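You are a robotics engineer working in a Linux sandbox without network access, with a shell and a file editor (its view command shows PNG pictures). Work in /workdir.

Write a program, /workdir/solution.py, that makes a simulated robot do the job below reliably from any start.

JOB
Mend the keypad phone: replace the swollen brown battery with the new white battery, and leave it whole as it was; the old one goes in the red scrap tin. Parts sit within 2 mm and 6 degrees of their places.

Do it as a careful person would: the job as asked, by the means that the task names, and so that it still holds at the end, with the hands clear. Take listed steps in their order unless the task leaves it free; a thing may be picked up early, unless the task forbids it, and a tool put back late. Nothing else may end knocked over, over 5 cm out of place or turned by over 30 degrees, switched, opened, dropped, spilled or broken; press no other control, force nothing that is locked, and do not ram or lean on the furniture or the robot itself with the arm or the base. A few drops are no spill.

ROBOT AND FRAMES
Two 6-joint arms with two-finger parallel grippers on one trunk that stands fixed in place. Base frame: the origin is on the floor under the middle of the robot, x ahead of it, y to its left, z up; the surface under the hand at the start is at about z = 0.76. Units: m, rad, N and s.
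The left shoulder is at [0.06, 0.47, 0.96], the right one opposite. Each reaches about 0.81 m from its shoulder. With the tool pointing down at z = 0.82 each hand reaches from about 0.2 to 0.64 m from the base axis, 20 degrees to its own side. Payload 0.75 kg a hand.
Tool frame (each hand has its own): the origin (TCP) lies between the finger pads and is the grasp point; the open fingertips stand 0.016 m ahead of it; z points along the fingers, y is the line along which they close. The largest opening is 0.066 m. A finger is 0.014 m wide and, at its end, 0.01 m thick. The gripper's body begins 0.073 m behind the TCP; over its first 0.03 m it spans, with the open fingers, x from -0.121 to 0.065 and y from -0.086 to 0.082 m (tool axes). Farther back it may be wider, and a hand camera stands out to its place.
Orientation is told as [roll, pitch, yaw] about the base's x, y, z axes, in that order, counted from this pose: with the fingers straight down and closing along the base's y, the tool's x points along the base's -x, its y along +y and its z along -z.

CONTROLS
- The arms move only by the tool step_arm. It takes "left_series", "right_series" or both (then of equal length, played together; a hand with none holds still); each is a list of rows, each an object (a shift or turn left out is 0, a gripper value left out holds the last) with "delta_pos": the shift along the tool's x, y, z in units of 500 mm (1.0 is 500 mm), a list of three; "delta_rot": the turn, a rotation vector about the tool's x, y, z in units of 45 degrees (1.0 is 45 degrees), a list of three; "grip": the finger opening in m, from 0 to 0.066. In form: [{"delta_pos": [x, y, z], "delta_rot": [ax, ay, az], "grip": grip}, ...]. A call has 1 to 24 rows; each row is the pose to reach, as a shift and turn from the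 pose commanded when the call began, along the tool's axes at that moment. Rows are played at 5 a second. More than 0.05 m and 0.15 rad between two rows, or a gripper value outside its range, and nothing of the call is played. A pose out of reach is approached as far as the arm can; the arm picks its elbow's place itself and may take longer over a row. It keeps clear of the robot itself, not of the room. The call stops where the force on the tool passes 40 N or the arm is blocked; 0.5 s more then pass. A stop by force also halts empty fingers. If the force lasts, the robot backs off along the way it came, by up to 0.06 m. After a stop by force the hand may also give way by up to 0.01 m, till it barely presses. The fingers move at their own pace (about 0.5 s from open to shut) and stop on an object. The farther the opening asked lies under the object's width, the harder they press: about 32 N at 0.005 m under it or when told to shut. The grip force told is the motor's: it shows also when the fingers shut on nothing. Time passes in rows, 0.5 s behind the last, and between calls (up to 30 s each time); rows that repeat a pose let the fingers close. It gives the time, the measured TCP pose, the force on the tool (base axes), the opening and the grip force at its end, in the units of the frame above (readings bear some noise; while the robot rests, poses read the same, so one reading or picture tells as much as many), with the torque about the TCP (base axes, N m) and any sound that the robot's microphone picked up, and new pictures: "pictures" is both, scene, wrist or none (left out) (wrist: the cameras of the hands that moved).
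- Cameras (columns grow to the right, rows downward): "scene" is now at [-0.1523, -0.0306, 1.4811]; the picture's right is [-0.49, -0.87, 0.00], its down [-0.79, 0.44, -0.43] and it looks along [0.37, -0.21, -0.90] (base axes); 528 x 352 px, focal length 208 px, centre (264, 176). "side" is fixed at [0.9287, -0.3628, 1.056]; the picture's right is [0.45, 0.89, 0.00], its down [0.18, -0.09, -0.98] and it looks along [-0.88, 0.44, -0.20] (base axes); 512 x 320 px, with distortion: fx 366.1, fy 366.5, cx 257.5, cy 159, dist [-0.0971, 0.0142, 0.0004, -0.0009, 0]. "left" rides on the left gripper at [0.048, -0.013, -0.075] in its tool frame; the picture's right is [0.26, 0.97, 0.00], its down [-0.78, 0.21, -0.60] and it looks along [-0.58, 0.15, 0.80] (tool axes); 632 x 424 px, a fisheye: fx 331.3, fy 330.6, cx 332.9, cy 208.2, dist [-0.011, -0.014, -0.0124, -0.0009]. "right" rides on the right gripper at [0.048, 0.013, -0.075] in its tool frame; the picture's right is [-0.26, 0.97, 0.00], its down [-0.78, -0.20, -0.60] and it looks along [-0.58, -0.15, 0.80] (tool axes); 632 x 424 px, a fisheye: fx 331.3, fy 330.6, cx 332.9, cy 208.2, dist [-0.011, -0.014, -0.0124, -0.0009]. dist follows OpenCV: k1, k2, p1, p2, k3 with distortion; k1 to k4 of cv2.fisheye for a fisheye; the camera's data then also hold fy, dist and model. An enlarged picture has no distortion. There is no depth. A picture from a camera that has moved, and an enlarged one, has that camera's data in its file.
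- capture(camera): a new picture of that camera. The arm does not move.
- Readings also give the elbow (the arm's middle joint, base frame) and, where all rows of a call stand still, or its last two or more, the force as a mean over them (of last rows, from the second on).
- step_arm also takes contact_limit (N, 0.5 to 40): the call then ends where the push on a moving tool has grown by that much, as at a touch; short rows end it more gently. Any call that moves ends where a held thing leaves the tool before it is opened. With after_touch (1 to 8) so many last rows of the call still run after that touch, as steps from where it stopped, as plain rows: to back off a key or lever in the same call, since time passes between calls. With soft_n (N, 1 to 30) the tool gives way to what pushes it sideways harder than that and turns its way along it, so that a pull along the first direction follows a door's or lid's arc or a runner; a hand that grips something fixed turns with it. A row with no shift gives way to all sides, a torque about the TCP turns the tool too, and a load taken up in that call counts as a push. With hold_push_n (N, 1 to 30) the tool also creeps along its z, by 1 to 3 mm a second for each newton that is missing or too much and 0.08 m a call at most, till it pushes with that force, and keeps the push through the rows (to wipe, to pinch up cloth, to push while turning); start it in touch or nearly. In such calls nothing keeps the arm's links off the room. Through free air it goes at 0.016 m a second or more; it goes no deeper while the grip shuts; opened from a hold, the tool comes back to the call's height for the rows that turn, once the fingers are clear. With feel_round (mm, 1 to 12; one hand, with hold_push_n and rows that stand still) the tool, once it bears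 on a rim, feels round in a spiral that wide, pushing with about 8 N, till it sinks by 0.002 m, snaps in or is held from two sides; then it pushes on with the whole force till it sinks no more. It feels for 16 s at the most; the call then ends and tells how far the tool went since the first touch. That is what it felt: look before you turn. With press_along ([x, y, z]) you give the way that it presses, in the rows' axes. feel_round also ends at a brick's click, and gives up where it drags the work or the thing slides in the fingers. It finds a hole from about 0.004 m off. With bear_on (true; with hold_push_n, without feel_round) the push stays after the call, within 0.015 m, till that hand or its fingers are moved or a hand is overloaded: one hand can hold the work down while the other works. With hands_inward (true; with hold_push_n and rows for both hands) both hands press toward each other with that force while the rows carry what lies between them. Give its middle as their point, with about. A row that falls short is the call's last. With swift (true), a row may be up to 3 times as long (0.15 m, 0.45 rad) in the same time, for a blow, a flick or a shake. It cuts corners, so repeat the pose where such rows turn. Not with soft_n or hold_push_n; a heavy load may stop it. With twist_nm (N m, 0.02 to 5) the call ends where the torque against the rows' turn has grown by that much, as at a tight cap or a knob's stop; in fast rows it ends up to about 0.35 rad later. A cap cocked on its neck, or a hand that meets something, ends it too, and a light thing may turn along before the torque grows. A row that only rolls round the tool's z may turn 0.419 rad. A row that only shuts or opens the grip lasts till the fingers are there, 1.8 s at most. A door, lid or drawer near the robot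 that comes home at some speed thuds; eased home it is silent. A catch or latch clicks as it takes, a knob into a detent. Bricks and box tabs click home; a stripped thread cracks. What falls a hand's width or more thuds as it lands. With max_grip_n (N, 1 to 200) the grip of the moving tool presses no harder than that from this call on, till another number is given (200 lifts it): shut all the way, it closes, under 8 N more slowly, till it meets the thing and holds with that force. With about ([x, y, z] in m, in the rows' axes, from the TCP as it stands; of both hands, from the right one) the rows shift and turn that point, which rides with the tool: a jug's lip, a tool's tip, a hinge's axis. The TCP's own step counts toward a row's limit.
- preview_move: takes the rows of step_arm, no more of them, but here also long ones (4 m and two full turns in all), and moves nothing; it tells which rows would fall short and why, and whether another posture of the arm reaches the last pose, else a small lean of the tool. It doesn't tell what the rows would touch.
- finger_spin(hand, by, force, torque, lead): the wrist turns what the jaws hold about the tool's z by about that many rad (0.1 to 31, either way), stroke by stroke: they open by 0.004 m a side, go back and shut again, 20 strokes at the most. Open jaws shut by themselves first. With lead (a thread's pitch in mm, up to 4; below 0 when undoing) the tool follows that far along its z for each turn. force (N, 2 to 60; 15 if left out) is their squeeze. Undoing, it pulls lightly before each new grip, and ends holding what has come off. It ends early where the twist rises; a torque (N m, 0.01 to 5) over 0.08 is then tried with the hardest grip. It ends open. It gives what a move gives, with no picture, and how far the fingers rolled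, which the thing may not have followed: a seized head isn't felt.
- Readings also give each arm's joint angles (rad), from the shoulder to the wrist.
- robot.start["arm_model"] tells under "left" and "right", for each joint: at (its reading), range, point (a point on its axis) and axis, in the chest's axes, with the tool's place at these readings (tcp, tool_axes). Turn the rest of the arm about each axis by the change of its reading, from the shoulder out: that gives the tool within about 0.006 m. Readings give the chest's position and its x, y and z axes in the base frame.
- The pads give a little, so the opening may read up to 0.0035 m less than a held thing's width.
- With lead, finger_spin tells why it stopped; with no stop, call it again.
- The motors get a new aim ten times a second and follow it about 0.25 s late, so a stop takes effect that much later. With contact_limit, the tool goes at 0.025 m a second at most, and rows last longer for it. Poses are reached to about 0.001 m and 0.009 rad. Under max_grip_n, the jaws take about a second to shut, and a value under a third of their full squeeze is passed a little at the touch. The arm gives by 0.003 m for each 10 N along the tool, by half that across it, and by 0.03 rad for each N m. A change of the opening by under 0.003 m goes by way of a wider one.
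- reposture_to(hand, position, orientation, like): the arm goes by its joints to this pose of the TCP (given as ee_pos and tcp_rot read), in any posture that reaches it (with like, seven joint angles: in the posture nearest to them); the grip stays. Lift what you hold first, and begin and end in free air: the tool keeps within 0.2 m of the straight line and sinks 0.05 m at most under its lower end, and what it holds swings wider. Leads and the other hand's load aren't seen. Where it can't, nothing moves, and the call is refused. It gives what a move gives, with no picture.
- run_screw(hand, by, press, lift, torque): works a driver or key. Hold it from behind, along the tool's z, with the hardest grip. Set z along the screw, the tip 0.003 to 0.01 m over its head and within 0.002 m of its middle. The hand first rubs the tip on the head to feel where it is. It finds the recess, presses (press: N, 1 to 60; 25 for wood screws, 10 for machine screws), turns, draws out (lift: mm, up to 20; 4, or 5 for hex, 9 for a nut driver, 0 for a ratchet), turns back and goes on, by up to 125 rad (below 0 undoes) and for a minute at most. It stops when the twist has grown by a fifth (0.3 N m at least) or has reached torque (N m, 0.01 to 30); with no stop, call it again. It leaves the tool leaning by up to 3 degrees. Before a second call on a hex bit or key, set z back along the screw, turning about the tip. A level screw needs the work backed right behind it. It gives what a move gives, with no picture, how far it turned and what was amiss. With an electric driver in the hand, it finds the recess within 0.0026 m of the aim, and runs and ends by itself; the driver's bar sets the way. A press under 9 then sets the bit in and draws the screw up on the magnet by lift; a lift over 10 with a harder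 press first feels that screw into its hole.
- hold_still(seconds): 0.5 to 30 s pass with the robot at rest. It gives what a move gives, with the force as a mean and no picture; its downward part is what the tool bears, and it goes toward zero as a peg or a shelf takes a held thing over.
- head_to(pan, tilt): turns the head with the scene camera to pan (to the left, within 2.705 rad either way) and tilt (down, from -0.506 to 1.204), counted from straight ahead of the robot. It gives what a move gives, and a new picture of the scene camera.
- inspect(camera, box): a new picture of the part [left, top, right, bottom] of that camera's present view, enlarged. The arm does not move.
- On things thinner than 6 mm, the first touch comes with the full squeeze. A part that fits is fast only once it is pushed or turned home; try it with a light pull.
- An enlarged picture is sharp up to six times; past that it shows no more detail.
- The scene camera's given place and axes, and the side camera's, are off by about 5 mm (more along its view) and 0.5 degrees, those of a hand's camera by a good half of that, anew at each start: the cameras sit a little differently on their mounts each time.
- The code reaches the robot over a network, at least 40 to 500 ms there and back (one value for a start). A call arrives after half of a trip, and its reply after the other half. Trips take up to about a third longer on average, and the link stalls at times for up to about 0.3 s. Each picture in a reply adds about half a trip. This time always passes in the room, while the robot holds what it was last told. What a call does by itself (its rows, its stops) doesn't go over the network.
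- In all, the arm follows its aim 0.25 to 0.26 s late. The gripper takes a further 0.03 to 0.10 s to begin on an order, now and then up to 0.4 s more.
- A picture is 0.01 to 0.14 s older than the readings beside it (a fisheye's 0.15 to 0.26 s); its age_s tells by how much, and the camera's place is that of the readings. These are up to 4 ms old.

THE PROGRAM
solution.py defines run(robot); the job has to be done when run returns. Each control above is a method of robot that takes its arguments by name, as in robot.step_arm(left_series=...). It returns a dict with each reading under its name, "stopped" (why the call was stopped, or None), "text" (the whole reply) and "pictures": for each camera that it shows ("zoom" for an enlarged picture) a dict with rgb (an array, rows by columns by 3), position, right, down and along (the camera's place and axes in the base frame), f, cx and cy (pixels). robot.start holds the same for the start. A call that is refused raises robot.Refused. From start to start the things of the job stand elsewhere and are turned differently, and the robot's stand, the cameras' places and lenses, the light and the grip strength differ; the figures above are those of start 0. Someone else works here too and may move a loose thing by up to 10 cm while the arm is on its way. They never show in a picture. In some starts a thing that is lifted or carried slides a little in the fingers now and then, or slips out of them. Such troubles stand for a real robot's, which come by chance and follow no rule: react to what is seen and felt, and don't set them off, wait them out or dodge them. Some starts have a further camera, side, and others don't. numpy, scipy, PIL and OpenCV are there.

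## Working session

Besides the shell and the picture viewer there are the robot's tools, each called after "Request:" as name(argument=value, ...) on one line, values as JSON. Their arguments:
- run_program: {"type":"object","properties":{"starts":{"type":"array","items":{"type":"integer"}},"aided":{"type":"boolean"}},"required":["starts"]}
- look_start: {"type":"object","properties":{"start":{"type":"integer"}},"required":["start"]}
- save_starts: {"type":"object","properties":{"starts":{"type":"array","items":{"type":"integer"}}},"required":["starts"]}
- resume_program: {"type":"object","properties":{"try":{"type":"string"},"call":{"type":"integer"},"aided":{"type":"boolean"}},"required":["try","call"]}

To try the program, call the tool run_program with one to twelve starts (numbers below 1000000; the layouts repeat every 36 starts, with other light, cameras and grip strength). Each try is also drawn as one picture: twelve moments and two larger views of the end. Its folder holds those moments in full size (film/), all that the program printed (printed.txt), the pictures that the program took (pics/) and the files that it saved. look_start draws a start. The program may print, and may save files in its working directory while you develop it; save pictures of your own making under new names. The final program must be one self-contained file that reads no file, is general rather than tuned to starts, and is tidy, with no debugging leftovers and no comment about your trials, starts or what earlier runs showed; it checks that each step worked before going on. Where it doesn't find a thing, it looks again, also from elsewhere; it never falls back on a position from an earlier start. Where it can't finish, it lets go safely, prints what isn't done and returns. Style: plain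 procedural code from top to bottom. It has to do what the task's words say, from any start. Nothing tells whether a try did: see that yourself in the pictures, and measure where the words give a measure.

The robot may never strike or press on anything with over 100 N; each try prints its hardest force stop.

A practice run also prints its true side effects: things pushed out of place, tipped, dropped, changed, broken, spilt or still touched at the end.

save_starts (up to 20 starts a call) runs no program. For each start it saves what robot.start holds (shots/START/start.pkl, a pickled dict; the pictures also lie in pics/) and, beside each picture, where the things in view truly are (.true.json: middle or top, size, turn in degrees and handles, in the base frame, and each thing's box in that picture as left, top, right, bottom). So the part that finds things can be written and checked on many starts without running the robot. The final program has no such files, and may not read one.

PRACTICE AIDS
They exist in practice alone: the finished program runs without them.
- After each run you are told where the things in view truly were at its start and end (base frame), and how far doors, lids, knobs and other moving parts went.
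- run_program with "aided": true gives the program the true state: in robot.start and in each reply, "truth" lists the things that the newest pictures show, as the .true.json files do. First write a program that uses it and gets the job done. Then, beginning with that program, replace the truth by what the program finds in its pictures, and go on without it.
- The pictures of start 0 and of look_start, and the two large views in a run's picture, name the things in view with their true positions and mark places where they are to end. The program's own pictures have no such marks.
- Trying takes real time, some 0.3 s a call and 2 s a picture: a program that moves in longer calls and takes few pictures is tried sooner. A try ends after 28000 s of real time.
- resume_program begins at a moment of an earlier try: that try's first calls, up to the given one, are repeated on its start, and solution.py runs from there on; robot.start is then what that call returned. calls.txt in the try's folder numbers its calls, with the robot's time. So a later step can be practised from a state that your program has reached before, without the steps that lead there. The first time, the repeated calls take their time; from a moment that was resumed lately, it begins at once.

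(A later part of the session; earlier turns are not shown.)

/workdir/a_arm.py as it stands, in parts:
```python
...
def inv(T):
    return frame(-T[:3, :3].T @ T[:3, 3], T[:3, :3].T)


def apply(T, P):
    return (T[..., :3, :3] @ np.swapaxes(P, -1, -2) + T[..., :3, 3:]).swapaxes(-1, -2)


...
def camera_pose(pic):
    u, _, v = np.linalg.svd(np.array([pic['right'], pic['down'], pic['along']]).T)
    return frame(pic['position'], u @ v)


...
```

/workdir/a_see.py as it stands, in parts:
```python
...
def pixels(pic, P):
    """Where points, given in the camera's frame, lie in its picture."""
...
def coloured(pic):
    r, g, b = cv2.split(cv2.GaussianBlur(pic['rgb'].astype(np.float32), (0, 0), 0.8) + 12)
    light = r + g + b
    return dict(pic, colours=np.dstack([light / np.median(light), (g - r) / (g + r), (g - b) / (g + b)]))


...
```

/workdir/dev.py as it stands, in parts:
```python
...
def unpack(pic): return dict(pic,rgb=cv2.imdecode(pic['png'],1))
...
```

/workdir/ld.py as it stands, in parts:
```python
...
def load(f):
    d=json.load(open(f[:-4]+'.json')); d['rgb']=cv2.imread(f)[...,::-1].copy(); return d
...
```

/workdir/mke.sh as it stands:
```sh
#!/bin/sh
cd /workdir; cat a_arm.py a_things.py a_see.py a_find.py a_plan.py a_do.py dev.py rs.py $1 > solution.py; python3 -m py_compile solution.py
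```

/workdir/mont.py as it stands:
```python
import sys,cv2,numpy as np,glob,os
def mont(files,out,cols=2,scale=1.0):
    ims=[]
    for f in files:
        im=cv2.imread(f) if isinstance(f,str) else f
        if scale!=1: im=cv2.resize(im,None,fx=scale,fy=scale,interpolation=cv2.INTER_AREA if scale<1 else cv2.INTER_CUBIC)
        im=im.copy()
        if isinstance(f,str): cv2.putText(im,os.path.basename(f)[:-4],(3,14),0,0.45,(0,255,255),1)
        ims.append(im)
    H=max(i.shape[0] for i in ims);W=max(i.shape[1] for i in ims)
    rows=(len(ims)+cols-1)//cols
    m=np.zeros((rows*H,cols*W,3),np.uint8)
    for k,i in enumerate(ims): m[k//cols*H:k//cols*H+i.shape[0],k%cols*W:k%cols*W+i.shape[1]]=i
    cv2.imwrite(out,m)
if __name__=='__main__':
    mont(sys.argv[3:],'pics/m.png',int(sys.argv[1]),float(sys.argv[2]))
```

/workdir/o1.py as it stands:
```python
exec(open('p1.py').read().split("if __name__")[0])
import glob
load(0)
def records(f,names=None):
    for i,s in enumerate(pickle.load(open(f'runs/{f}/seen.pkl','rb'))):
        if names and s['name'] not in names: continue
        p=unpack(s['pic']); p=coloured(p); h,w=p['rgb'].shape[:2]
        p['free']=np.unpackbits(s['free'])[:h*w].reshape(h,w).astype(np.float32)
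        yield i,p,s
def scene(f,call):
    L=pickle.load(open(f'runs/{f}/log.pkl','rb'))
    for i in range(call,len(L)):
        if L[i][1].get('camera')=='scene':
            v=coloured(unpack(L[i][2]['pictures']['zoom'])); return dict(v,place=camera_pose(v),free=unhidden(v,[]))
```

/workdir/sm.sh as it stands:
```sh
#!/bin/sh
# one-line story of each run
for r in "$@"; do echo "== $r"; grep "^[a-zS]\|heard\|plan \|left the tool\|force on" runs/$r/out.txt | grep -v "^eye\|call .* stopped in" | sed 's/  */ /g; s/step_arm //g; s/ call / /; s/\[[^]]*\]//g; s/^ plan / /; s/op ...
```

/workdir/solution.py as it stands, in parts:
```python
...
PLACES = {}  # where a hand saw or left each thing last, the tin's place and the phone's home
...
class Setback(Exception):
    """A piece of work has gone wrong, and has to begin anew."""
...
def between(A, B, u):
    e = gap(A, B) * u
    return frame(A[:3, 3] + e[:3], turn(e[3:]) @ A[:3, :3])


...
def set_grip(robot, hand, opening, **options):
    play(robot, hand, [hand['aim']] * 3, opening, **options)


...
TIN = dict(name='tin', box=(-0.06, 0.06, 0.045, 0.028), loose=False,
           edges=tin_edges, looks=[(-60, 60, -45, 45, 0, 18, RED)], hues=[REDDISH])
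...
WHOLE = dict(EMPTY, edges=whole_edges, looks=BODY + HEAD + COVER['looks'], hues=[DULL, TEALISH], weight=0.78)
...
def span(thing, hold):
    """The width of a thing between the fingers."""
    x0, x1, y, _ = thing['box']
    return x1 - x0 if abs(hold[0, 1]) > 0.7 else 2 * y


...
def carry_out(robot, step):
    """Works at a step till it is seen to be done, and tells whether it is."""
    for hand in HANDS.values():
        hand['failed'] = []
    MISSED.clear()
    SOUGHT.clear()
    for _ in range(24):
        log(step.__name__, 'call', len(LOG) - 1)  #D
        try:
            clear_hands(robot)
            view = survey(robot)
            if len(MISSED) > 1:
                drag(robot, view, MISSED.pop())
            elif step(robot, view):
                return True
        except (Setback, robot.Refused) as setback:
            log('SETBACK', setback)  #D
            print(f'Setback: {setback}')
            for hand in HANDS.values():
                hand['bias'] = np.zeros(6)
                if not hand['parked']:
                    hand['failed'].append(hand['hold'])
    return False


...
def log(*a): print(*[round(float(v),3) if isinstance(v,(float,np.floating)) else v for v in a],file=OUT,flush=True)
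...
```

Request:
resume_program(try="048_start77", call=87, aided=true)

```text
start 77: the program ran to its end; ended at 206 s after 5 calls; force stops 0; side effects: none; picture: runs/056_start77/film.png
truly, at the start (base frame, m): black keypad phone middle [0.424, -0.063, 0.768], turned -96.0 degrees; new white battery middle [0.473, 0.147, 0.763], turned -133.0 degrees; teal battery cover middle [0.406, -0.061, 0.772], turned -96.0 degrees; tin top [0.477, -0.191, 0.764], turned -106.0 degrees; battery rest middle [0.551, -0.015, 0.766], turned -96.0 degrees; red scrap tin middle [0.477, -0.191, 0.774], turned -106.0 degrees; charging board middle [0.65, -0.01, 0.763], turned -86.0 degrees; red opened phone middle [0.635, 0.32, 0.764], turned -90.0 degrees; hot plate dial middle [0.785, 0.172, 0.788], turned to -50.0 degrees (shut -50.0, open 50.0)
truly, at the end (base frame, m): black keypad phone middle [0.382, -0.064, 0.768], turned -117.0 degrees; new white battery middle [0.473, 0.147, 0.763], turned -133.0 degrees; teal battery cover middle [0.336, -0.137, 0.764], turned -135.0 degrees; swollen brown battery middle [0.483, -0.183, 0.767], turned -158.0 degrees; tin top [0.477, -0.191, 0.764], turned -106.0 degrees; red scrap tin middle [0.477, -0.191, 0.774], turned -106.0 degrees; red opened phone middle [0.635, 0.32, 0.764], turned -90.0 degrees
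truly, parts that move: hot plate dial turns from -50 (shut) to 50 (open) degrees: -50 at the start, -50 to -50 on the way, -50 at the end; power bank button slides from 0 (shut) to 2 (open) mm: -0 at the start, -0 to -0 on the way, -0 at the end; soldering iron power button slides from 0 (shut) to 2 (open) mm: -0 at the start, -0 to -0 on the way, -0 at the end; charger power button slides from 0 (shut) to 2 (open) mm: -0 at the start, -0 to -0 on the way, -0 at the end
The phone is mended.
```

```bash
cd /workdir; ./sm.sh $(ls runs | tail -3) | cut -c1-1200
```

```text
== 054_start88
SCRAP 0; old stop 0.824 Rn+0.30  direct 0.55 Rn+0.30;SETBACK the old lies otherwise than it seemed;SCRAP 18; old stop 0.57 Rn-0.45  direct 0.43 Rn-0.45;SCRAP 53;
== 055_start87
SCRAP 0; old stop 2.83 Rn-0.30  direct 2.61 Rn-0.30;SCRAP 38;
== 056_start77
SCRAP 0;
```

```bash
cd /workdir && export OMP_NUM_THREADS=1; cat > d5.py <<'E'
exec(open('o1.py').read())
from mont import mont
D=pickle.load(open('odd.pkl','rb')); ims=[]
for i in map(int,sys.argv[1:]):
    d=D[i]; v=coloured(unpack(d['pic'])); v=dict(v,place=camera_pose(v))
    u=pixels(v,apply(inv(v['place']),np.array([d['truth']['centre']])))[0].astype(int); r=70
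    im=cv2.copyMakeBorder(v['rgb'],r,r,r,r,0)[u[1]:u[1]+2*r,u[0]:u[0]+2*r,::-1]
    ims.append(cv2.resize(im,None,fx=2.6,fy=2.6,interpolation=cv2.INTER_CUBIC))
mont(ims,'pics/m.png',4)
E
python3 d5.py 38 39 309 348; ./sm.sh 048_start50 | tr ';' '\n' | tail -32 | tr '\n' ';'; ls runs/049_start84/pics | grep zoom.png | sed -n 32,44p | tr '\n' ' '
```

```text
SETBACK the fingers do not get down to the cover;CLOSE 252; cover stop 3.425 Rn+0.15 ;SETBACK the fingers do not get down to the cover;CLOSE 267; drag LF+0.30  ;CLOSE 282; cover stop 3.549 RF-0.15 ;SETBACK the fingers do not get down to the cover;CLOSE 300; drag LF+0.30  ;CLOSE 315; cover stop 3.597 LF+0.45 ;SETBACK the fingers do not get down to the cover;CLOSE 332; drag LF+0.15  ;CLOSE 347; cover stop 3.864 Rn+0.45 ;SETBACK the cover lies otherwise than it seemed;CLOSE 354; cover stop 3.904 RF-0.00 ;SETBACK the fingers do not get down to the cover;CLOSE 369; drag LF+0.30  ;CLOSE 384; cover stop 4.0 LF+0.45 ;CLOSE 411; cover stop 1.506 RF+0.30  direct 0.70 LF+0.45;letgo cover 0.302;SETBACK practice drop;CLOSE 431;;109_zoom.png 111_zoom.png 114_zoom.png 117_zoom.png 126_zoom.png 130_zoom.png 132_zoom.png 134_zoom.png 136_zoom.png 140_zoom.png 150_zoom.png 152_zoom.png 154_zoom.png 
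```

View /workdir/pics/m.png

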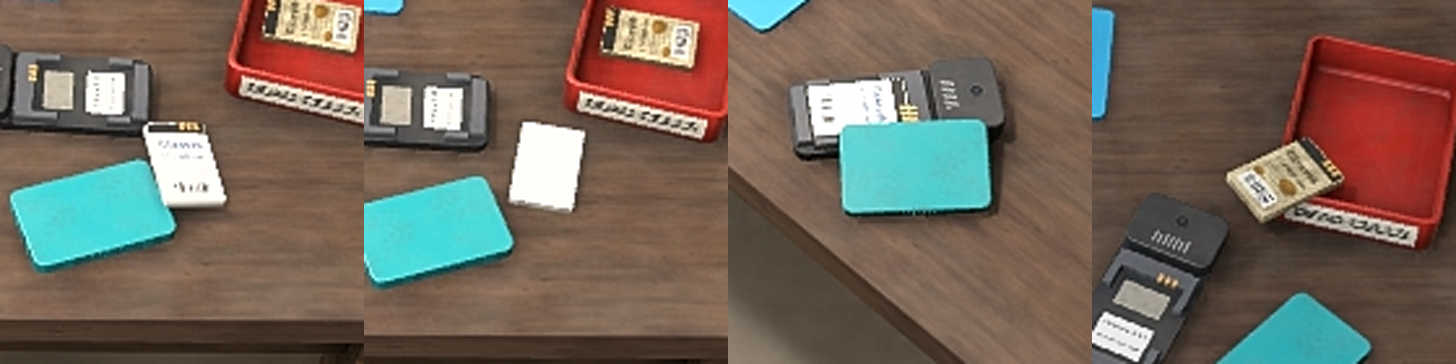

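```bash
cd /workdir && cat > e36.py <<'E'
# practice only: lets go of the load near an edge of the phone or the tin, to exercise the recovery
true_carry=carry; DROPS=[]; RNG=[]; STEP=['']
def carry(robot,hand,goal):
    if not RNG: RNG.append(np.random.default_rng(int(np.sum(robot.start['pictures']['scene']['rgb'][::7,::7]))))
    rng=RNG[0]; key=(STEP[0],hand['load']['name'])
    if key in DROPS or rng.random()>{'phone':0.15,'cover':0.5}.get(key[1],0.85): return true_carry(robot,hand,goal)
    global move
    true_move=move; us=np.linspace(0.03,1,40)
    P=np.array([((1-u)*hand['pose']+u*goal@hand['hold'])@hand['held'] for u in us])[:,:3,3]
    def edge(th,T):
        x0,x1,y,_=th['box']; Q=apply(inv(T),P); o=np.c_[np.maximum(x0-Q[:,0],Q[:,0]-x1),np.abs(Q[:,1])-y]
        return np.linalg.norm(np.maximum(o,0),axis=1)+np.minimum(o.max(1),0)
    d=np.minimum(np.abs(edge(TIN,PLACES['tin'])-0.005),np.abs(edge(WHOLE,PLACES['phone'])-0.003))
    w=np.exp(-(d/0.015)**2)+0.03; u=rng.choice(us,p=w/w.sum())
    def part(robot,hand,goals,step):
        true_move(robot,hand,[goals[0],between(goals[0],goals[1],u)],step)
    move=part
    try: true_carry(robot,hand,goal)
    finally: move=true_move
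    DROPS.append(key); log('letgo',hand['load']['name'],u)
    set_grip(robot,hand,span(hand['load'],hand['hold'])+0.008)
    raise Setback('practice drop')
true_carry_out=carry_out
def carry_out(robot,step):
    STEP[0]=step.__name__
    return true_carry_out(robot,step)
E
./mke.sh e36.py; sed -i 's/for _ in range(24):/for _ in range(12):/' solution.py; python3 -m py_compile solution.py
```

```text
(no output)
```

Request:
run_program(starts=[92,93,94,95,96,97,98,99,200,201,202,203], aided=true)

```text
start 92: the program ran to its end; ended at 656 s after 292 calls; force stops 0; side effects: none; picture: runs/057_start92/film.png
truly, at the start (base frame, m): black keypad phone middle [0.326, -0.022, 0.768], turned -96.0 degrees; new white battery middle [0.422, 0.09, 0.763], turned 170.0 degrees; teal battery cover middle [0.307, -0.02, 0.772], turned -96.0 degrees; tin top [0.365, -0.139, 0.764], turned -107.0 degrees; red scrap tin middle [0.365, -0.139, 0.774], turned -107.0 degrees; battery rest middle [0.311, 0.128, 0.766], turned -105.0 degrees; soldering iron power button middle [0.625, -0.165, 0.796], slid to -0.0 (shut 0.0, open 0.002); charging board middle [0.55, 0.04, 0.763], turned -86.0 degrees; cordless soldering iron middle [0.693, -0.165, 0.786], turned 0.0 degrees; soldering iron rest middle [0.674, -0.165, 0.774], turned 0.0 degrees; red opened phone middle [0.535, 0.37, 0.764], turned -90.0 degrees
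truly, at the end (base frame, m): black keypad phone middle [0.328, -0.024, 0.768], turned -97.0 degrees; new white battery middle [0.309, -0.021, 0.77], turned -97.0 degrees; teal battery cover middle [0.31, -0.021, 0.772], turned -98.0 degrees; swollen brown battery middle [0.367, -0.139, 0.767], turned -41.0 degrees; tin top [0.368, -0.141, 0.764], turned -107.0 degrees; red scrap tin middle [0.368, -0.141, 0.774], turned -107.0 degrees; battery rest middle [0.311, 0.128, 0.766], turned -105.0 degrees; red opened phone middle [0.535, 0.37, 0.764], turned -90.0 degrees; soldering iron power button middle [0.625, -0.165, 0.796], slid to -0.0 (shut 0.0, open 0.002); hot plate power button middle [0.693, 0.348, 0.791], slid to -0.0 (shut 0.0, open 0.002); gold back cover middle [0.68, 0.455, 0.763], turned -4.0 degrees
truly, parts that move: soldering iron power button slides from 0 (shut) to 2 (open) mm: -0 at the start, -0 to -0 on the way, -0 at the end; hot plate power button slides from 0 (shut) to 2 (open) mm: -0 at the start, -0 to -0 on the way, -0 at the end; power bank button slides from 0 (shut) to 2 (open) mm: -0 at the start, -0 to -0 on the way, -0 at the end; charger power button slides from 0 (shut) to 2 (open) mm: -0 at the start, -0 to -0 on the way, -0 at the end; charger lid turns from 0 (shut) to 105 (open) degrees: -0 at the start, -0 to -0 on the way, -0 at the end; hot plate dial turns from -50 (shut) to 50 (open) degrees: -50 at the start, -50 to -50 on the way, -50 at the end
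Setback: practice drop
Setback: practice drop
Setback: the fingers do not get down to the new battery
Setback: the fingers do not get down to the new battery
The phone is mended.

start 93: the program ran to its end; ended at 765 s after 325 calls; force stops 0; side effects: none; picture: runs/057_start93/film.png
truly, at the start (base frame, m): black keypad phone middle [0.388, 0.029, 0.768], turned -96.0 degrees; new white battery middle [0.417, 0.121, 0.763], turned -43.0 degrees; teal battery cover middle [0.37, 0.031, 0.772], turned -96.0 degrees; tin top [0.467, -0.089, 0.764], turned -84.0 degrees; red scrap tin middle [0.467, -0.089, 0.774], turned -84.0 degrees; battery rest middle [0.538, 0.138, 0.766], turned -63.0 degrees; charging board middle [0.65, 0.09, 0.763], turned -86.0 degrees; soldering iron power button middle [0.725, -0.115, 0.796], slid to -0.0 (shut 0.0, open 0.002); power bank button middle [0.714, -0.045, 0.779], slid to -0.0 (shut 0.0, open 0.002); cordless soldering iron middle [0.792, -0.115, 0.786], turned 0.0 degrees; red opened phone middle [0.635, 0.42, 0.764], turned -90.0 degrees; soldering iron rest middle [0.774, -0.115, 0.774], turned 0.0 degrees
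truly, at the end (base frame, m): black keypad phone middle [0.383, 0.032, 0.768], turned -101.0 degrees; new white battery middle [0.364, 0.036, 0.77], turned -101.0 degrees; teal battery cover middle [0.365, 0.036, 0.772], turned -102.0 degrees; swollen brown battery middle [0.448, -0.077, 0.767], turned -174.0 degrees; tin top [0.467, -0.089, 0.764], turned -84.0 degrees; red scrap tin middle [0.467, -0.089, 0.774], turned -84.0 degrees; battery rest middle [0.538, 0.138, 0.766], turned -63.0 degrees; red opened phone middle [0.635, 0.42, 0.764], turned -90.0 degrees
truly, parts that move: soldering iron power button slides from 0 (shut) to 2 (open) mm: -0 at the start, -0 to -0 on the way, -0 at the end; power bank button slides from 0 (shut) to 2 (open) mm: -0 at the start, -0 to -0 on the way, -0 at the end; charger lid turns from 0 (shut) to 105 (open) degrees: -0 at the start, -0 to -0 on the way, -0 at the end; hot plate dial turns from -50 (shut) to 50 (open) degrees: -50 at the start, -50 to -50 on the way, -50 at the end
Setback: practice drop
Setback: the left arm stopped short: stopped in row 9 (left hand): the held thing left the tool; the commanded pose is now the measured one
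Setback: practice drop
Setback: practice drop
Setback: the new battery is not where it was
Setback: practice drop
Setback: practice drop
The phone is mended.

start 94: the program ran to its end; ended at 888 s after 348 calls; force stops 0; side effects: none; picture: runs/057_start94/film.png
truly, at the start (base frame, m): black keypad phone middle [0.38, -0.045, 0.768], turned -101.0 degrees; new white battery middle [0.457, 0.056, 0.763], turned 44.0 degrees; teal battery cover middle [0.362, -0.041, 0.772], turned -101.0 degrees; tin top [0.409, -0.154, 0.764], turned -84.0 degrees; battery rest middle [0.298, 0.068, 0.766], turned -70.0 degrees; red scrap tin middle [0.409, -0.154, 0.774], turned -84.0 degrees; charging board middle [0.55, -0.01, 0.763], turned -86.0 degrees; red opened phone middle [0.535, 0.32, 0.764], turned -90.0 degrees; soldering iron power button middle [0.625, -0.215, 0.796], slid to -0.0 (shut 0.0, open 0.002); power bank button middle [0.614, -0.145, 0.779], slid to -0.0 (shut 0.0, open 0.002); cordless soldering iron middle [0.692, -0.215, 0.786], turned 0.0 degrees; hot plate dial middle [0.685, 0.172, 0.788], turned to -50.0 degrees (shut -50.0, open 50.0); soldering iron rest middle [0.674, -0.215, 0.774], turned 0.0 degrees; charger power button middle [0.677, -0.032, 0.785], slid to -0.0 (shut 0.0, open 0.002)
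truly, at the end (base frame, m): black keypad phone middle [0.378, -0.046, 0.768], turned -101.0 degrees; new white battery middle [0.358, -0.042, 0.77], turned -101.0 degrees; teal battery cover middle [0.36, -0.043, 0.772], turned -101.0 degrees; swollen brown battery middle [0.411, -0.151, 0.767], turned -174.0 degrees; tin top [0.409, -0.154, 0.764], turned -84.0 degrees; red scrap tin middle [0.409, -0.154, 0.774], turned -84.0 degrees; red opened phone middle [0.535, 0.32, 0.764], turned -90.0 degrees; battery rest middle [0.298, 0.068, 0.766], turned -70.0 degrees; soldering iron power button middle [0.625, -0.215, 0.796], slid to -0.0 (shut 0.0, open 0.002); power bank button middle [0.614, -0.145, 0.779], slid to -0.0 (shut 0.0, open 0.002); cordless soldering iron middle [0.692, -0.215, 0.786], turned 0.0 degrees; hot plate power button middle [0.693, 0.298, 0.791], slid to -0.0 (shut 0.0, open 0.002); gold back cover middle [0.68, 0.405, 0.763], turned -4.0 degrees
truly, parts that move: soldering iron power button slides from 0 (shut) to 2 (open) mm: -0 at the start, -0 to -0 on the way, -0 at the end; power bank button slides from 0 (shut) to 2 (open) mm: -0 at the start, -0 to -0 on the way, -0 at the end; hot plate dial turns from -50 (shut) to 50 (open) degrees: -50 at the start, -50 to -50 on the way, -50 at the end; charger power button slides from 0 (shut) to 2 (open) mm: -0 at the start, -0 to -0 on the way, -0 at the end; hot plate power button slides from 0 (shut) to 2 (open) mm: -0 at the start, -0 to -0 on the way, -0 at the end; charger lid turns from 0 (shut) to 105 (open) degrees: -0 at the start, -0 to -0 on the way, -0 at the end
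Setback: practice drop
Setback: practice drop
Setback: the old battery lies otherwise than it seemed
Setback: practice drop
Setback: the new battery lies otherwise than it seemed
Setback: practice drop
The phone is mended.

start 95: the program ran to its end; ended at 933 s after 385 calls; force stops 0; side effects: none; picture: runs/057_start95/film.png
truly, at the start (base frame, m): black keypad phone middle [0.435, -0.103, 0.768], turned -83.0 degrees; new white battery middle [0.323, -0.129, 0.763], turned -77.0 degrees; teal battery cover middle [0.416, -0.105, 0.772], turned -83.0 degrees; tin top [0.356, -0.223, 0.764], turned -83.0 degrees; battery rest middle [0.32, 0.002, 0.766], turned -114.0 degrees; red scrap tin middle [0.356, -0.223, 0.774], turned -83.0 degrees; charging board middle [0.55, -0.06, 0.763], turned -86.0 degrees; power bank button middle [0.614, -0.195, 0.779], slid to -0.0 (shut 0.0, open 0.002); cordless soldering iron middle [0.692, -0.265, 0.786], turned 0.0 degrees; red opened phone middle [0.535, 0.27, 0.764], turned -90.0 degrees; soldering iron rest middle [0.674, -0.265, 0.774], turned 0.0 degrees; hot plate dial middle [0.685, 0.122, 0.788], turned to -50.0 degrees (shut -50.0, open 50.0); charger power button middle [0.677, -0.082, 0.785], slid to -0.0 (shut 0.0, open 0.002); wireless power bank middle [0.695, -0.17, 0.769], turned -90.0 degrees; hot plate power button middle [0.693, 0.248, 0.791], slid to -0.0 (shut 0.0, open 0.002); battery charger middle [0.725, -0.05, 0.774], turned -90.0 degrees
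truly, at the end (base frame, m): black keypad phone middle [0.432, -0.103, 0.768], turned -83.0 degrees; new white battery middle [0.413, -0.106, 0.77], turned -83.0 degrees; teal battery cover middle [0.414, -0.105, 0.772], turned -83.0 degrees; swollen brown battery middle [0.354, -0.225, 0.767], turned 8.0 degrees; tin top [0.351, -0.224, 0.764], turned -83.0 degrees; red scrap tin middle [0.351, -0.224, 0.774], turned -83.0 degrees; red opened phone middle [0.535, 0.27, 0.764], turned -90.0 degrees; power bank button middle [0.614, -0.195, 0.779], slid to -0.0 (shut 0.0, open 0.002); battery rest middle [0.32, 0.002, 0.766], turned -114.0 degrees; cordless soldering iron middle [0.692, -0.265, 0.786], turned 0.0 degrees; gold back cover middle [0.68, 0.355, 0.763], turned -4.0 degrees; soldering iron rest middle [0.674, -0.265, 0.774], turned 0.0 degrees; charging board middle [0.55, -0.06, 0.763], turned -86.0 degrees
truly, parts that move: power bank button slides from 0 (shut) to 2 (open) mm: -0 at the start, -0 to -0 on the way, -0 at the end; hot plate dial turns from -50 (shut) to 50 (open) degrees: -50 at the start, -50 to -50 on the way, -50 at the end; charger power button slides from 0 (shut) to 2 (open) mm: -0 at the start, -0 to -0 on the way, -0 at the end; hot plate power button slides from 0 (shut) to 2 (open) mm: -0 at the start, -0 to -0 on the way, -0 at the end; soldering iron power button slides from 0 (shut) to 2 (open) mm: -0 at the start, -0 to -0 on the way, -0 at the end; charger lid turns from 0 (shut) to 105 (open) degrees: -0 at the start, -0 to -0 on the way, -0 at the end
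Setback: practice drop
Setback: the old battery lies otherwise than it seemed
Setback: practice drop
Setback: practice drop
The phone is mended.

start 96: the program ran to its end; ended at 899 s after 336 calls; force stops 0; side effects: none; picture: runs/057_start96/film.png
truly, at the start (base frame, m): black keypad phone middle [0.396, 0.056, 0.768], turned -94.0 degrees; new white battery middle [0.515, 0.035, 0.763], turned 139.0 degrees; teal battery cover middle [0.377, 0.057, 0.772], turned -94.0 degrees; tin top [0.428, -0.086, 0.764], turned -69.0 degrees; battery rest middle [0.409, 0.168, 0.766], turned -106.0 degrees; red scrap tin middle [0.428, -0.086, 0.774], turned -69.0 degrees
truly, at the end (base frame, m): black keypad phone middle [0.396, 0.054, 0.768], turned -95.0 degrees; new white battery middle [0.375, 0.056, 0.77], turned -95.0 degrees; teal battery cover middle [0.377, 0.056, 0.772], turned -95.0 degrees; swollen brown battery middle [0.43, -0.085, 0.767], turned -137.0 degrees; tin top [0.429, -0.086, 0.764], turned -70.0 degrees; battery rest middle [0.409, 0.168, 0.766], turned -106.0 degrees; red scrap tin middle [0.429, -0.086, 0.774], turned -70.0 degrees; red opened phone middle [0.635, 0.42, 0.764], turned -90.0 degrees
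truly, parts that move: power bank button slides from 0 (shut) to 2 (open) mm: -0 at the start, -0 to -0 on the way, -0 at the end; charger lid turns from 0 (shut) to 105 (open) degrees: -0 at the start, -0 to -0 on the way, -0 at the end; hot plate dial turns from -50 (shut) to 50 (open) degrees: -50 at the start, -50 to -50 on the way, -50 at the end
Setback: practice drop
Setback: the cover lies otherwise than it seemed
Setback: practice drop
Setback: the old battery lies otherwise than it seemed
Setback: the right arm stopped short: stopped in row 10 (right hand): the held thing left the tool; the commanded pose is now the measured one
Setback: the old battery lies otherwise than it seemed
Setback: practice drop
The phone is mended.

start 97: the program ran to its end; ended at 1036 s after 447 calls; force stops 0; side effects: none; picture: runs/057_start97/film.png
truly, at the start (base frame, m): black keypad phone middle [0.448, 0.003, 0.768], turned -133.0 degrees; new white battery middle [0.529, 0.103, 0.763], turned -133.0 degrees; teal battery cover middle [0.435, 0.015, 0.772], turned -133.0 degrees; tin top [0.438, -0.165, 0.764], turned 129.0 degrees; red scrap tin middle [0.438, -0.165, 0.774], turned 129.0 degrees; battery rest middle [0.54, -0.084, 0.766], turned -131.0 degrees
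truly, at the end (base frame, m): black keypad phone middle [0.451, 0.001, 0.768], turned -132.0 degrees; new white battery middle [0.437, 0.014, 0.77], turned -132.0 degrees; teal battery cover middle [0.437, 0.013, 0.772], turned -132.0 degrees; swollen brown battery middle [0.443, -0.162, 0.767], turned -141.0 degrees; tin top [0.438, -0.165, 0.764], turned 129.0 degrees; red scrap tin middle [0.438, -0.165, 0.774], turned 129.0 degrees; cordless soldering iron middle [0.62, -0.43, 0.786], turned -45.0 degrees; power bank button middle [0.614, -0.325, 0.779], slid to -0.0 (shut 0.0, open 0.002); soldering iron rest middle [0.607, -0.416, 0.774], turned -45.0 degrees; battery rest middle [0.54, -0.084, 0.766], turned -131.0 degrees; wireless power bank middle [0.689, -0.364, 0.769], turned -135.0 degrees
truly, parts that move: soldering iron power button slides from 0 (shut) to 2 (open) mm: -0 at the start, -0 to -0 on the way, -0 at the end; power bank button slides from 0 (shut) to 2 (open) mm: -0 at the start, -0 to -0 on the way, -0 at the end; charger power button slides from 0 (shut) to 2 (open) mm: -0 at the start, -0 to -0 on the way, -0 at the end; hot plate dial turns from -50 (shut) to 50 (open) degrees: -50 at the start, -50 to -50 on the way, -50 at the end; charger lid turns from 0 (shut) to 105 (open) degrees: -0 at the start, -0 to -0 on the way, -0 at the end
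Setback: practice drop
Setback: practice drop
Setback: the right arm stopped short: stopped in row 9 (right hand): the held thing left the tool; the commanded pose is now the measured one
Setback: the old battery lies otherwise than it seemed
Setback: the tin is not where it was
Setback: practice drop
Setback: practice drop
Setback: the right arm stopped short: stopped in row 11 (right hand): the held thing left the tool; the commanded pose is now the measured one
The phone is mended.

start 98: the program ran to its end; ended at 858 s after 363 calls; force stops 0; side effects: none; picture: runs/057_start98/film.png
truly, at the start (base frame, m): black keypad phone middle [0.49, -0.049, 0.768], turned -83.0 degrees; new white battery middle [0.302, 0.049, 0.771], turned -95.0 degrees; teal battery cover middle [0.471, -0.051, 0.772], turned -83.0 degrees; tin top [0.312, -0.099, 0.764], turned 27.0 degrees; battery rest middle [0.334, 0.062, 0.766], turned -73.0 degrees; red scrap tin middle [0.312, -0.099, 0.774], turned 27.0 degrees; charging board middle [0.6, 0.04, 0.763], turned -86.0 degrees; red opened phone middle [0.585, 0.37, 0.764], turned -90.0 degrees; power bank button middle [0.664, -0.095, 0.779], slid to -0.0 (shut 0.0, open 0.002)
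truly, at the end (base frame, m): black keypad phone middle [0.485, -0.046, 0.768], turned -81.0 degrees; new white battery middle [0.465, -0.049, 0.77], turned -81.0 degrees; teal battery cover middle [0.466, -0.049, 0.772], turned -81.0 degrees; swollen brown battery middle [0.313, -0.099, 0.767], turned -63.0 degrees; tin top [0.312, -0.1, 0.764], turned 27.0 degrees; red scrap tin middle [0.312, -0.1, 0.774], turned 27.0 degrees; red opened phone middle [0.585, 0.37, 0.764], turned -90.0 degrees; battery rest middle [0.334, 0.062, 0.766], turned -73.0 degrees
truly, parts that move: power bank button slides from 0 (shut) to 2 (open) mm: -0 at the start, -0 to -0 on the way, -0 at the end; charger lid turns from 0 (shut) to 105 (open) degrees: -0 at the start, -0 to -0 on the way, -0 at the end; hot plate dial turns from -50 (shut) to 50 (open) degrees: -50 at the start, -50 to -50 on the way, -50 at the end; charger power button slides from 0 (shut) to 2 (open) mm: -0 at the start, -0 to -0 on the way, -0 at the end
Setback: practice drop
Setback: practice drop
Setback: the fingers do not get down to the old battery
Setback: practice drop
The phone is mended.

start 99: the program ran to its end; ended at 656 s after 290 calls; force stops 0; side effects: none; picture: runs/057_start99/film.png
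truly, at the start (base frame, m): black keypad phone middle [0.452, -0.047, 0.768], turned -91.0 degrees; new white battery middle [0.331, -0.16, 0.763], turned -81.0 degrees; teal battery cover middle [0.434, -0.047, 0.772], turned -91.0 degrees; tin top [0.477, -0.161, 0.764], turned -61.0 degrees; battery rest middle [0.313, 0.052, 0.766], turned -100.0 degrees; red scrap tin middle [0.477, -0.161, 0.774], turned -61.0 degrees; charging board middle [0.6, -0.01, 0.763], turned -86.0 degrees; soldering iron power button middle [0.675, -0.215, 0.796], slid to -0.0 (shut 0.0, open 0.002); power bank button middle [0.664, -0.145, 0.779], slid to -0.0 (shut 0.0, open 0.002); red opened phone middle [0.585, 0.32, 0.764], turned -90.0 degrees; cordless soldering iron middle [0.742, -0.215, 0.786], turned 0.0 degrees; soldering iron rest middle [0.724, -0.215, 0.774], turned 0.0 degrees
truly, at the end (base frame, m): black keypad phone middle [0.452, -0.045, 0.768], turned -87.0 degrees; new white battery middle [0.433, -0.045, 0.77], turned -87.0 degrees; teal battery cover middle [0.434, -0.046, 0.772], turned -87.0 degrees; swollen brown battery middle [0.471, -0.16, 0.767], turned 28.0 degrees; tin top [0.477, -0.161, 0.764], turned -61.0 degrees; red scrap tin middle [0.477, -0.161, 0.774], turned -61.0 degrees; red opened phone middle [0.585, 0.32, 0.764], turned -90.0 degrees; battery rest middle [0.313, 0.052, 0.766], turned -100.0 degrees; soldering iron power button middle [0.675, -0.215, 0.796], slid to -0.0 (shut 0.0, open 0.002)
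truly, parts that move: soldering iron power button slides from 0 (shut) to 2 (open) mm: -0 at the start, -0 to -0 on the way, -0 at the end; power bank button slides from 0 (shut) to 2 (open) mm: -0 at the start, -0 to -0 on the way, -0 at the end; charger power button slides from 0 (shut) to 2 (open) mm: -0 at the start, -0 to -0 on the way, -0 at the end; charger lid turns from 0 (shut) to 105 (open) degrees: -0 at the start, -0 to -0 on the way, -0 at the end; hot plate dial turns from -50 (shut) to 50 (open) degrees: -50 at the start, -50 to -50 on the way, -50 at the end
Setback: practice drop
Setback: practice drop
The phone is mended.

start 200: the program ran to its end; ended at 887 s after 367 calls; force stops 0; side effects: none; picture: runs/057_start200/film.png
truly, at the start (base frame, m): black keypad phone middle [0.326, -0.022, 0.768], turned -96.0 degrees; new white battery middle [0.422, 0.09, 0.763], turned 170.0 degrees; teal battery cover middle [0.307, -0.02, 0.772], turned -96.0 degrees; tin top [0.365, -0.139, 0.764], turned -107.0 degrees; battery rest middle [0.311, 0.128, 0.766], turned -105.0 degrees; red scrap tin middle [0.365, -0.139, 0.774], turned -107.0 degrees; charging board middle [0.55, 0.04, 0.763], turned -86.0 degrees; red opened phone middle [0.535, 0.37, 0.764], turned -90.0 degrees; charger power button middle [0.677, 0.018, 0.785], slid to -0.0 (shut 0.0, open 0.002); power bank button middle [0.614, -0.095, 0.779], slid to -0.0 (shut 0.0, open 0.002); hot plate dial middle [0.685, 0.222, 0.788], turned to -50.0 degrees (shut -50.0, open 50.0)
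truly, at the end (base frame, m): black keypad phone middle [0.328, -0.022, 0.768], turned -93.0 degrees; new white battery middle [0.308, -0.021, 0.77], turned -94.0 degrees; teal battery cover middle [0.309, -0.021, 0.772], turned -93.0 degrees; swollen brown battery middle [0.371, -0.14, 0.767], turned -175.0 degrees; tin top [0.37, -0.14, 0.764], turned -107.0 degrees; red scrap tin middle [0.37, -0.14, 0.774], turned -107.0 degrees; battery rest middle [0.311, 0.128, 0.766], turned -105.0 degrees; red opened phone middle [0.535, 0.37, 0.764], turned -90.0 degrees; hot plate power button middle [0.693, 0.348, 0.791], slid to -0.0 (shut 0.0, open 0.002); gold back cover middle [0.68, 0.455, 0.763], turned -4.0 degrees
truly, parts that move: charger power button slides from 0 (shut) to 2 (open) mm: -0 at the start, -0 to -0 on the way, -0 at the end; power bank button slides from 0 (shut) to 2 (open) mm: -0 at the start, -0 to -0 on the way, -0 at the end; hot plate dial turns from -50 (shut) to 50 (open) degrees: -50 at the start, -50 to -50 on the way, -50 at the end; hot plate power button slides from 0 (shut) to 2 (open) mm: -0 at the start, -0 to -0 on the way, -0 at the end; charger lid turns from 0 (shut) to 105 (open) degrees: -0 at the start, -0 to -0 on the way, -0 at the end
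Setback: practice drop
Setback: practice drop
Setback: the right hand is held up over the old battery
Setback: the fingers do not get down to the old battery
Setback: the new battery is not where it was
Setback: practice drop
The phone is mended.

start 201: the program ran to its end; ended at 920 s after 345 calls; force stops 0; side effects: none; picture: runs/057_start201/film.png
truly, at the start (base frame, m): black keypad phone middle [0.388, 0.029, 0.768], turned -96.0 degrees; new white battery middle [0.417, 0.121, 0.763], turned -43.0 degrees; teal battery cover middle [0.37, 0.031, 0.772], turned -96.0 degrees; tin top [0.467, -0.089, 0.764], turned -84.0 degrees; red scrap tin middle [0.467, -0.089, 0.774], turned -84.0 degrees; battery rest middle [0.538, 0.138, 0.766], turned -63.0 degrees; charging board middle [0.65, 0.09, 0.763], turned -86.0 degrees; red opened phone middle [0.635, 0.42, 0.764], turned -90.0 degrees
truly, at the end (base frame, m): black keypad phone middle [0.388, 0.033, 0.768], turned -98.0 degrees; new white battery middle [0.368, 0.035, 0.77], turned -98.0 degrees; teal battery cover middle [0.37, 0.035, 0.772], turned -98.0 degrees; swollen brown battery middle [0.468, -0.087, 0.767], turned 164.0 degrees; tin top [0.467, -0.089, 0.764], turned -84.0 degrees; red scrap tin middle [0.467, -0.089, 0.774], turned -84.0 degrees; battery rest middle [0.538, 0.138, 0.766], turned -63.0 degrees; red opened phone middle [0.635, 0.42, 0.764], turned -90.0 degrees
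truly, parts that move: power bank button slides from 0 (shut) to 2 (open) mm: -0 at the start, -0 to -0 on the way, -0 at the end; soldering iron power button slides from 0 (shut) to 2 (open) mm: -0 at the start, -0 to -0 on the way, -0 at the end; charger lid turns from 0 (shut) to 105 (open) degrees: -0 at the start, -0 to -0 on the way, -0 at the end; hot plate dial turns from -50 (shut) to 50 (open) degrees: -50 at the start, -50 to -50 on the way, -50 at the end; charger power button slides from 0 (shut) to 2 (open) mm: -0 at the start, -0 to -0 on the way, -0 at the end
Setback: practice drop
Setback: practice drop
The phone is mended.

start 202: the program ran to its end; ended at 506 s after 214 calls; force stops 0; side effects: none; picture: runs/057_start202/film.png
truly, at the start (base frame, m): black keypad phone middle [0.38, -0.045, 0.768], turned -101.0 degrees; new white battery middle [0.457, 0.056, 0.763], turned 44.0 degrees; teal battery cover middle [0.362, -0.041, 0.772], turned -101.0 degrees; tin top [0.409, -0.154, 0.764], turned -84.0 degrees; battery rest middle [0.298, 0.068, 0.766], turned -70.0 degrees; red scrap tin middle [0.409, -0.154, 0.774], turned -84.0 degrees; charging board middle [0.55, -0.01, 0.763], turned -86.0 degrees; soldering iron power button middle [0.625, -0.215, 0.796], slid to -0.0 (shut 0.0, open 0.002); power bank button middle [0.614, -0.145, 0.779], slid to -0.0 (shut 0.0, open 0.002)
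truly, at the end (base frame, m): black keypad phone middle [0.379, -0.044, 0.768], turned -101.0 degrees; new white battery middle [0.36, -0.04, 0.77], turned -100.0 degrees; teal battery cover middle [0.361, -0.041, 0.772], turned -101.0 degrees; swollen brown battery middle [0.405, -0.151, 0.767], turned 163.0 degrees; tin top [0.409, -0.154, 0.764], turned -84.0 degrees; red scrap tin middle [0.409, -0.154, 0.774], turned -84.0 degrees; red opened phone middle [0.535, 0.32, 0.764], turned -90.0 degrees; battery rest middle [0.298, 0.068, 0.766], turned -70.0 degrees; soldering iron power button middle [0.625, -0.215, 0.796], slid to -0.0 (shut 0.0, open 0.002); power bank button middle [0.614, -0.145, 0.779], slid to -0.0 (shut 0.0, open 0.002); cordless soldering iron middle [0.692, -0.215, 0.786], turned 0.0 degrees; hot plate power button middle [0.693, 0.298, 0.791], slid to -0.0 (shut 0.0, open 0.002); gold back cover middle [0.68, 0.405, 0.763], turned -4.0 degrees
truly, parts that move: soldering iron power button slides from 0 (shut) to 2 (open) mm: -0 at the start, -0 to -0 on the way, -0 at the end; power bank button slides from 0 (shut) to 2 (open) mm: -0 at the start, -0 to -0 on the way, -0 at the end; hot plate power button slides from 0 (shut) to 2 (open) mm: -0 at the start, -0 to -0 on the way, -0 at the end; charger power button slides from 0 (shut) to 2 (open) mm: -0 at the start, -0 to -0 on the way, -0 at the end; charger lid turns from 0 (shut) to 105 (open) degrees: -0 at the start, -0 to -0 on the way, -0 at the end; hot plate dial turns from -50 (shut) to 50 (open) degrees: -50 at the start, -50 to -50 on the way, -50 at the end
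Setback: practice drop
Setback: the right arm stopped short: stopped in row 8 (right hand): the held thing left the tool; the commanded pose is now the measured one
Setback: practice drop
Setback: the fingers do not get down to the new battery
The phone is mended.

start 203: the program ran to its end; ended at 674 s after 307 calls; force stops 0; side effects: none; picture: runs/057_start203/film.png
truly, at the start (base frame, m): black keypad phone middle [0.435, -0.102, 0.768], turned -83.0 degrees; new white battery middle [0.323, -0.129, 0.763], turned -77.0 degrees; teal battery cover middle [0.416, -0.105, 0.772], turned -83.0 degrees; tin top [0.356, -0.223, 0.764], turned -83.0 degrees; red scrap tin middle [0.356, -0.223, 0.774], turned -83.0 degrees; battery rest middle [0.32, 0.002, 0.766], turned -114.0 degrees; power bank button middle [0.614, -0.195, 0.779], slid to -0.0 (shut 0.0, open 0.002); cordless soldering iron middle [0.693, -0.265, 0.786], turned 0.0 degrees; soldering iron rest middle [0.674, -0.265, 0.774], turned 0.0 degrees; charging board middle [0.55, -0.06, 0.763], turned -86.0 degrees; wireless power bank middle [0.695, -0.17, 0.769], turned -90.0 degrees; red opened phone middle [0.535, 0.27, 0.764], turned -90.0 degrees
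truly, at the end (base frame, m): black keypad phone middle [0.435, -0.106, 0.768], turned -83.0 degrees; new white battery middle [0.415, -0.109, 0.77], turned -83.0 degrees; teal battery cover middle [0.416, -0.108, 0.772], turned -83.0 degrees; swollen brown battery middle [0.354, -0.224, 0.767], turned 7.0 degrees; tin top [0.351, -0.224, 0.764], turned -83.0 degrees; red scrap tin middle [0.351, -0.224, 0.774], turned -83.0 degrees; red opened phone middle [0.535, 0.27, 0.764], turned -90.0 degrees; power bank button middle [0.614, -0.195, 0.779], slid to -0.0 (shut 0.0, open 0.002); battery rest middle [0.32, 0.002, 0.766], turned -114.0 degrees; cordless soldering iron middle [0.693, -0.265, 0.786], turned 0.0 degrees; gold back cover middle [0.68, 0.355, 0.763], turned -4.0 degrees; soldering iron rest middle [0.674, -0.265, 0.774], turned 0.0 degrees; charging board middle [0.55, -0.06, 0.763], turned -86.0 degrees
truly, parts that move: power bank button slides from 0 (shut) to 2 (open) mm: -0 at the start, -0 to -0 on the way, -0 at the end; soldering iron power button slides from 0 (shut) to 2 (open) mm: -0 at the start, -0 to -0 on the way, -0 at the end; charger power button slides from 0 (shut) to 2 (open) mm: -0 at the start, -0 to -0 on the way, -0 at the end; charger lid turns from 0 (shut) to 105 (open) degrees: -0 at the start, -0 to -0 on the way, -0 at the end; hot plate dial turns from -50 (shut) to 50 (open) degrees: -50 at the start, -50 to -50 on the way, -50 at the end; hot plate power button slides from 0 (shut) to 2 (open) mm: -0 at the start, -0 to -0 on the way, -0 at the end
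Setback: practice drop
Setback: practice drop
The phone is mended.
```

```bash
cd /workdir; export OMP_NUM_THREADS=1; python3 ev.py $(ls runs | grep ^057); grep -c letgo runs/057*/out.txt | tr '\n' ' '; echo; for s in 93 200 97; do echo "=== $s"; grep -B14 "SETBACK.*\(not where\|held up\)" runs/057_start$s/out.txt | grep -v "truth [br]" | cut -c1-170; done
```

```text
057_start200 bat [-0.1 -0.   0. ] y-1 t0 cov [-0.3  0.   0. ] y0 t0 old 1 ph 2mm/3 tin 5mm/0 rest 0mm/0 F29 ps 368
057_start201 bat [-0.2 -0.8  0. ] y0 t0 cov [ 0.6 -0.5  0. ] y0 t0 old 2 ph 4mm/-2 tin 0mm/0 rest 0mm/0 F27 ps 346
057_start202 bat [0.5 0.3 0. ] y1 t0 cov [ 0.5 -0.5  0. ] y0 t0 old 5 ph 1mm/0 tin 0mm/0 rest 0mm/0 F30 ps 215
057_start203 bat [-0.3 -0.5  0. ] y0 t0 cov [-0.4  0.3  0. ] y0 t0 old 3 ph 4mm/0 tin 5mm/0 rest 0mm/0 F25 ps 308
057_start92 bat [0.7 0.7 0. ] y0 t0 cov [0.5 0.8 0. ] y-1 t0 old 2 ph 3mm/-1 tin 4mm/0 rest 0mm/0 F28 ps 293
057_start93 bat [0.5 0.3 0. ] y0 t0 cov [0.3 0.5 0. ] y-1 t0 old 22 ph 6mm/-5 tin 0mm/0 rest 0mm/0 F26 ps 326
057_start94 bat [-0.5  0.1  0. ] y0 t0 cov [ 0.5 -0.5  0. ] y0 t0 old 4 ph 2mm/0 tin 0mm/0 rest 0mm/0 F29 ps 349
057_start95 bat [ 0.7 -0.7  0. ] y0 t0 cov [0.6 0.2 0. ] y0 t0 old 3 ph 3mm/0 tin 5mm/0 rest 0mm/0 F28 ps 386
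057_start96 bat [-1.2  0.2  0. ] y0 t0 cov [-0.4  0.3  0. ] y0 t0 old 1 ph 2mm/-1 tin 1mm/-1 rest 0mm/0 F30 ps 337
057_start97 bat [0.8 0.3 0. ] y0 t0 cov [ 0.3 -0.5  0. ] y0 t0 old 6 ph 4mm/1 tin 0mm/0 rest 0mm/0 F29 ps 448
057_start98 bat [-0.3  0.2  0. ] y0 t0 cov [-0.5  0.   0. ] y0 t0 old 1 ph 6mm/2 tin 1mm/0 rest 0mm/0 F27 ps 364
057_start99 bat [0.9 1.  0. ] y0 t0 cov [ 0.7 -0.1  0. ] y0 t0 old 6 ph 2mm/4 tin 0mm/0 rest 0mm/0 F28 ps 291
runs/057_start200/out.txt:3 runs/057_start201/out.txt:2 runs/057_start202/out.txt:2 runs/057_start203/out.txt:2 runs/057_start92/out.txt:2 runs/057_start93/out.txt:5 runs/057_start94/out.txt:4 runs/057_start95/out.txt:3 runs/057_start96/out.txt:3 runs/057_start97/out.txt:4 runs/057_start98/out.txt:3 runs/057_start99/out.txt:2 
=== 93
   plan new battery stop 1.062 left E-0.00 [440.   195.     2.62] direct 2.64 left n-0.30
   spy NEW 0.04 0.483 [375.74  46.8   -4.85]
   seen 40 call 141 BATT 0.46 d [ -1.54  -0.5    0.89   1.64 -18.98   0.06]
   spy NEW 0.02 0.575 [376.76  26.81  84.  ]
   spy NEW 0.02 0.55 [373.1   32.27  82.11]
   spy NEW 0.02 0.569 [374.4   30.4   85.03]
   spy NEW 0.02 0.565 [382.97  29.9    0.  ]
   spy NEW 0.02 0.546 [381.07  31.16   5.87]
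   spy NEW 0.02 0.529 [377.58  31.62  67.48]
   spy NEW 0.02 0.57 [375.08  30.39  73.34]
   spy NEW 0.02 0.609 [373.71  30.84  -5.87]
   spy NEW 0.02 0.553 [373.6   28.97  -2.94]
   seen 41 call 141 BATT 0.448 d [ 2.82 -1.08  3.8   3.86 -2.69 -2.98]
   seen 42 call 141 BATT 0.717 d [  -2.87   -4.11   16.06    3.19  -10.72 -178.04]
SETBACK the new battery is not where it was
=== 200
   spy WITH_OLD 0.055 0.725 [367.52 -12.07 -28.88]
   spy EMPTY 0.055 0.844 [367.47 -11.44 -31.88]
   spy WITH_OLD 0.28 0.727 [368.03 -12.14 -30.  ]
   spy EMPTY 0.28 0.847 [367.16 -11.64 -30.  ]
   spy OLD 0.055 0.764 [368.71 -70.79 -49.51]
   spy OLD 0.28 passes over 0.73 [412.6   90.34  78.  ]
   spy OLD 0.28 0.758 [368.29 -70.52 -51.  ]
   plan old battery stop 2.207 right n-0.30 [ 500.   -165.    -42.01] direct 1.75 right n-0.30
   spy OLD 0.04 0.736 [375.48 -64.86 -49.51]
   seen 31 call 123 BATT 0.986 d [ 1.34  0.14 -0.97  0.39  0.31 -0.11]
   seen 32 call 125 BATT 0.993 d [ 0.49  0.66  0.83 -0.28  0.27 -0.22]
   close right 0.028 [ 1.4   1.57  3.05 -0.13 -0.57  0.54]
   seen 33 call 127 BATT 0.993 d [ 0.45  0.55  0.27 -0.11  0.19 -0.1 ]
   close right 0.014 [-0.47 -0.62  1.13 -0.19 -0.24 -0.22]
SETBACK the right hand is held up over the old battery
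--
   spy NEW 0.02 passes over 0.165 [389.84  83.23 137.31]
   spy NEW 0.02 passes over 0.085 [409.77  64.83 -44.04]
   spy NEW 0.02 passes over 0.16 [388.34  84.93 148.81]
   spy NEW 0.02 passes over 0.012 [401.85  68.55  58.7 ]
   spy NEW 0.02 passes over 0.159 [388.15  79.79 154.53]
   spy NEW 0.02 passes over 0.041 [386.05  89.39 140.19]
   spy NEW 0.02 passes over 0.176 [392.47  70.86 160.24]
   spy NEW 0.02 passes over 0.052 [392.82  78.75 154.53]
   spy NEW 0.02 passes over 0.076 [419.44 114.43  87.95]
   spy NEW 0.02 passes over 0.073 [428.66 107.76  52.84]
   spy NEW 0.02 passes over -0.0 [386.44  98.7  128.65]
   spy NEW 0.02 passes over 0.114 [ 396.73   80.97 -131.54]
   seen 54 call 192 BATT 0.0 d [0. 0. 0. 0. 0. 0.]
   seen 55 call 192 BATT 0.0 d [0. 0. 0. 0. 0. 0.]
SETBACK the new battery is not where it was
=== 97
   seen 48 call 194 BATT 0.986 d [-0.13 -0.61 -1.23 -0.1   0.12 -0.09]
   close right 0.028 [ 0.53 -1.48  0.65 -0.65  0.27 -0.2 ]
   seen 49 call 196 BATT 0.986 d [ 0.94  0.48  0.57  0.03  0.03 -0.07]
   close right 0.014 [-0.81 -0.02 -0.17 -0.32  0.13 -0.01]
   seen 50 call 198 BATT 0.993 d [ 0.18  0.03  0.18 -0.    0.02 -0.07]
   close right 0 [ 0.52  2.14  2.06  0.   -0.3   0.14]
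   seen 51 call 200 BATT 0.993 d [ 0.25 -0.35 -1.07 -0.13 -0.05 -0.  ]
   close right (0.016, 0) [-0.97 -1.07 -0.53 -0.07  0.06  0.09]
   seen 52 call 203 BATT 1.0 d [-0.2   0.06  0.67 -0.04  0.21 -0.1 ]
   seen 53 call 205 BATT 0.83 d [ 0.14  0.12 -0.17 -0.08 -0.    0.  ]
   seen 54 call 205 TIN 0.895 d [21.04 -8.78  8.38 -7.41 12.78  1.87]
   seen 55 call 207 BATT 0.897 d [-0.02 -0.03  0.04 -0.02 -0.06  0.  ]
   seen 56 call 207 TIN 0.2 d [-0.22  2.85  0.    0.13 -0.01  0.22]
   seen 57 call 207 TIN 0.612 d [ 8.04  5.82 -5.83 -7.6  -6.33 -0.78]
SETBACK the tin is not where it was
```

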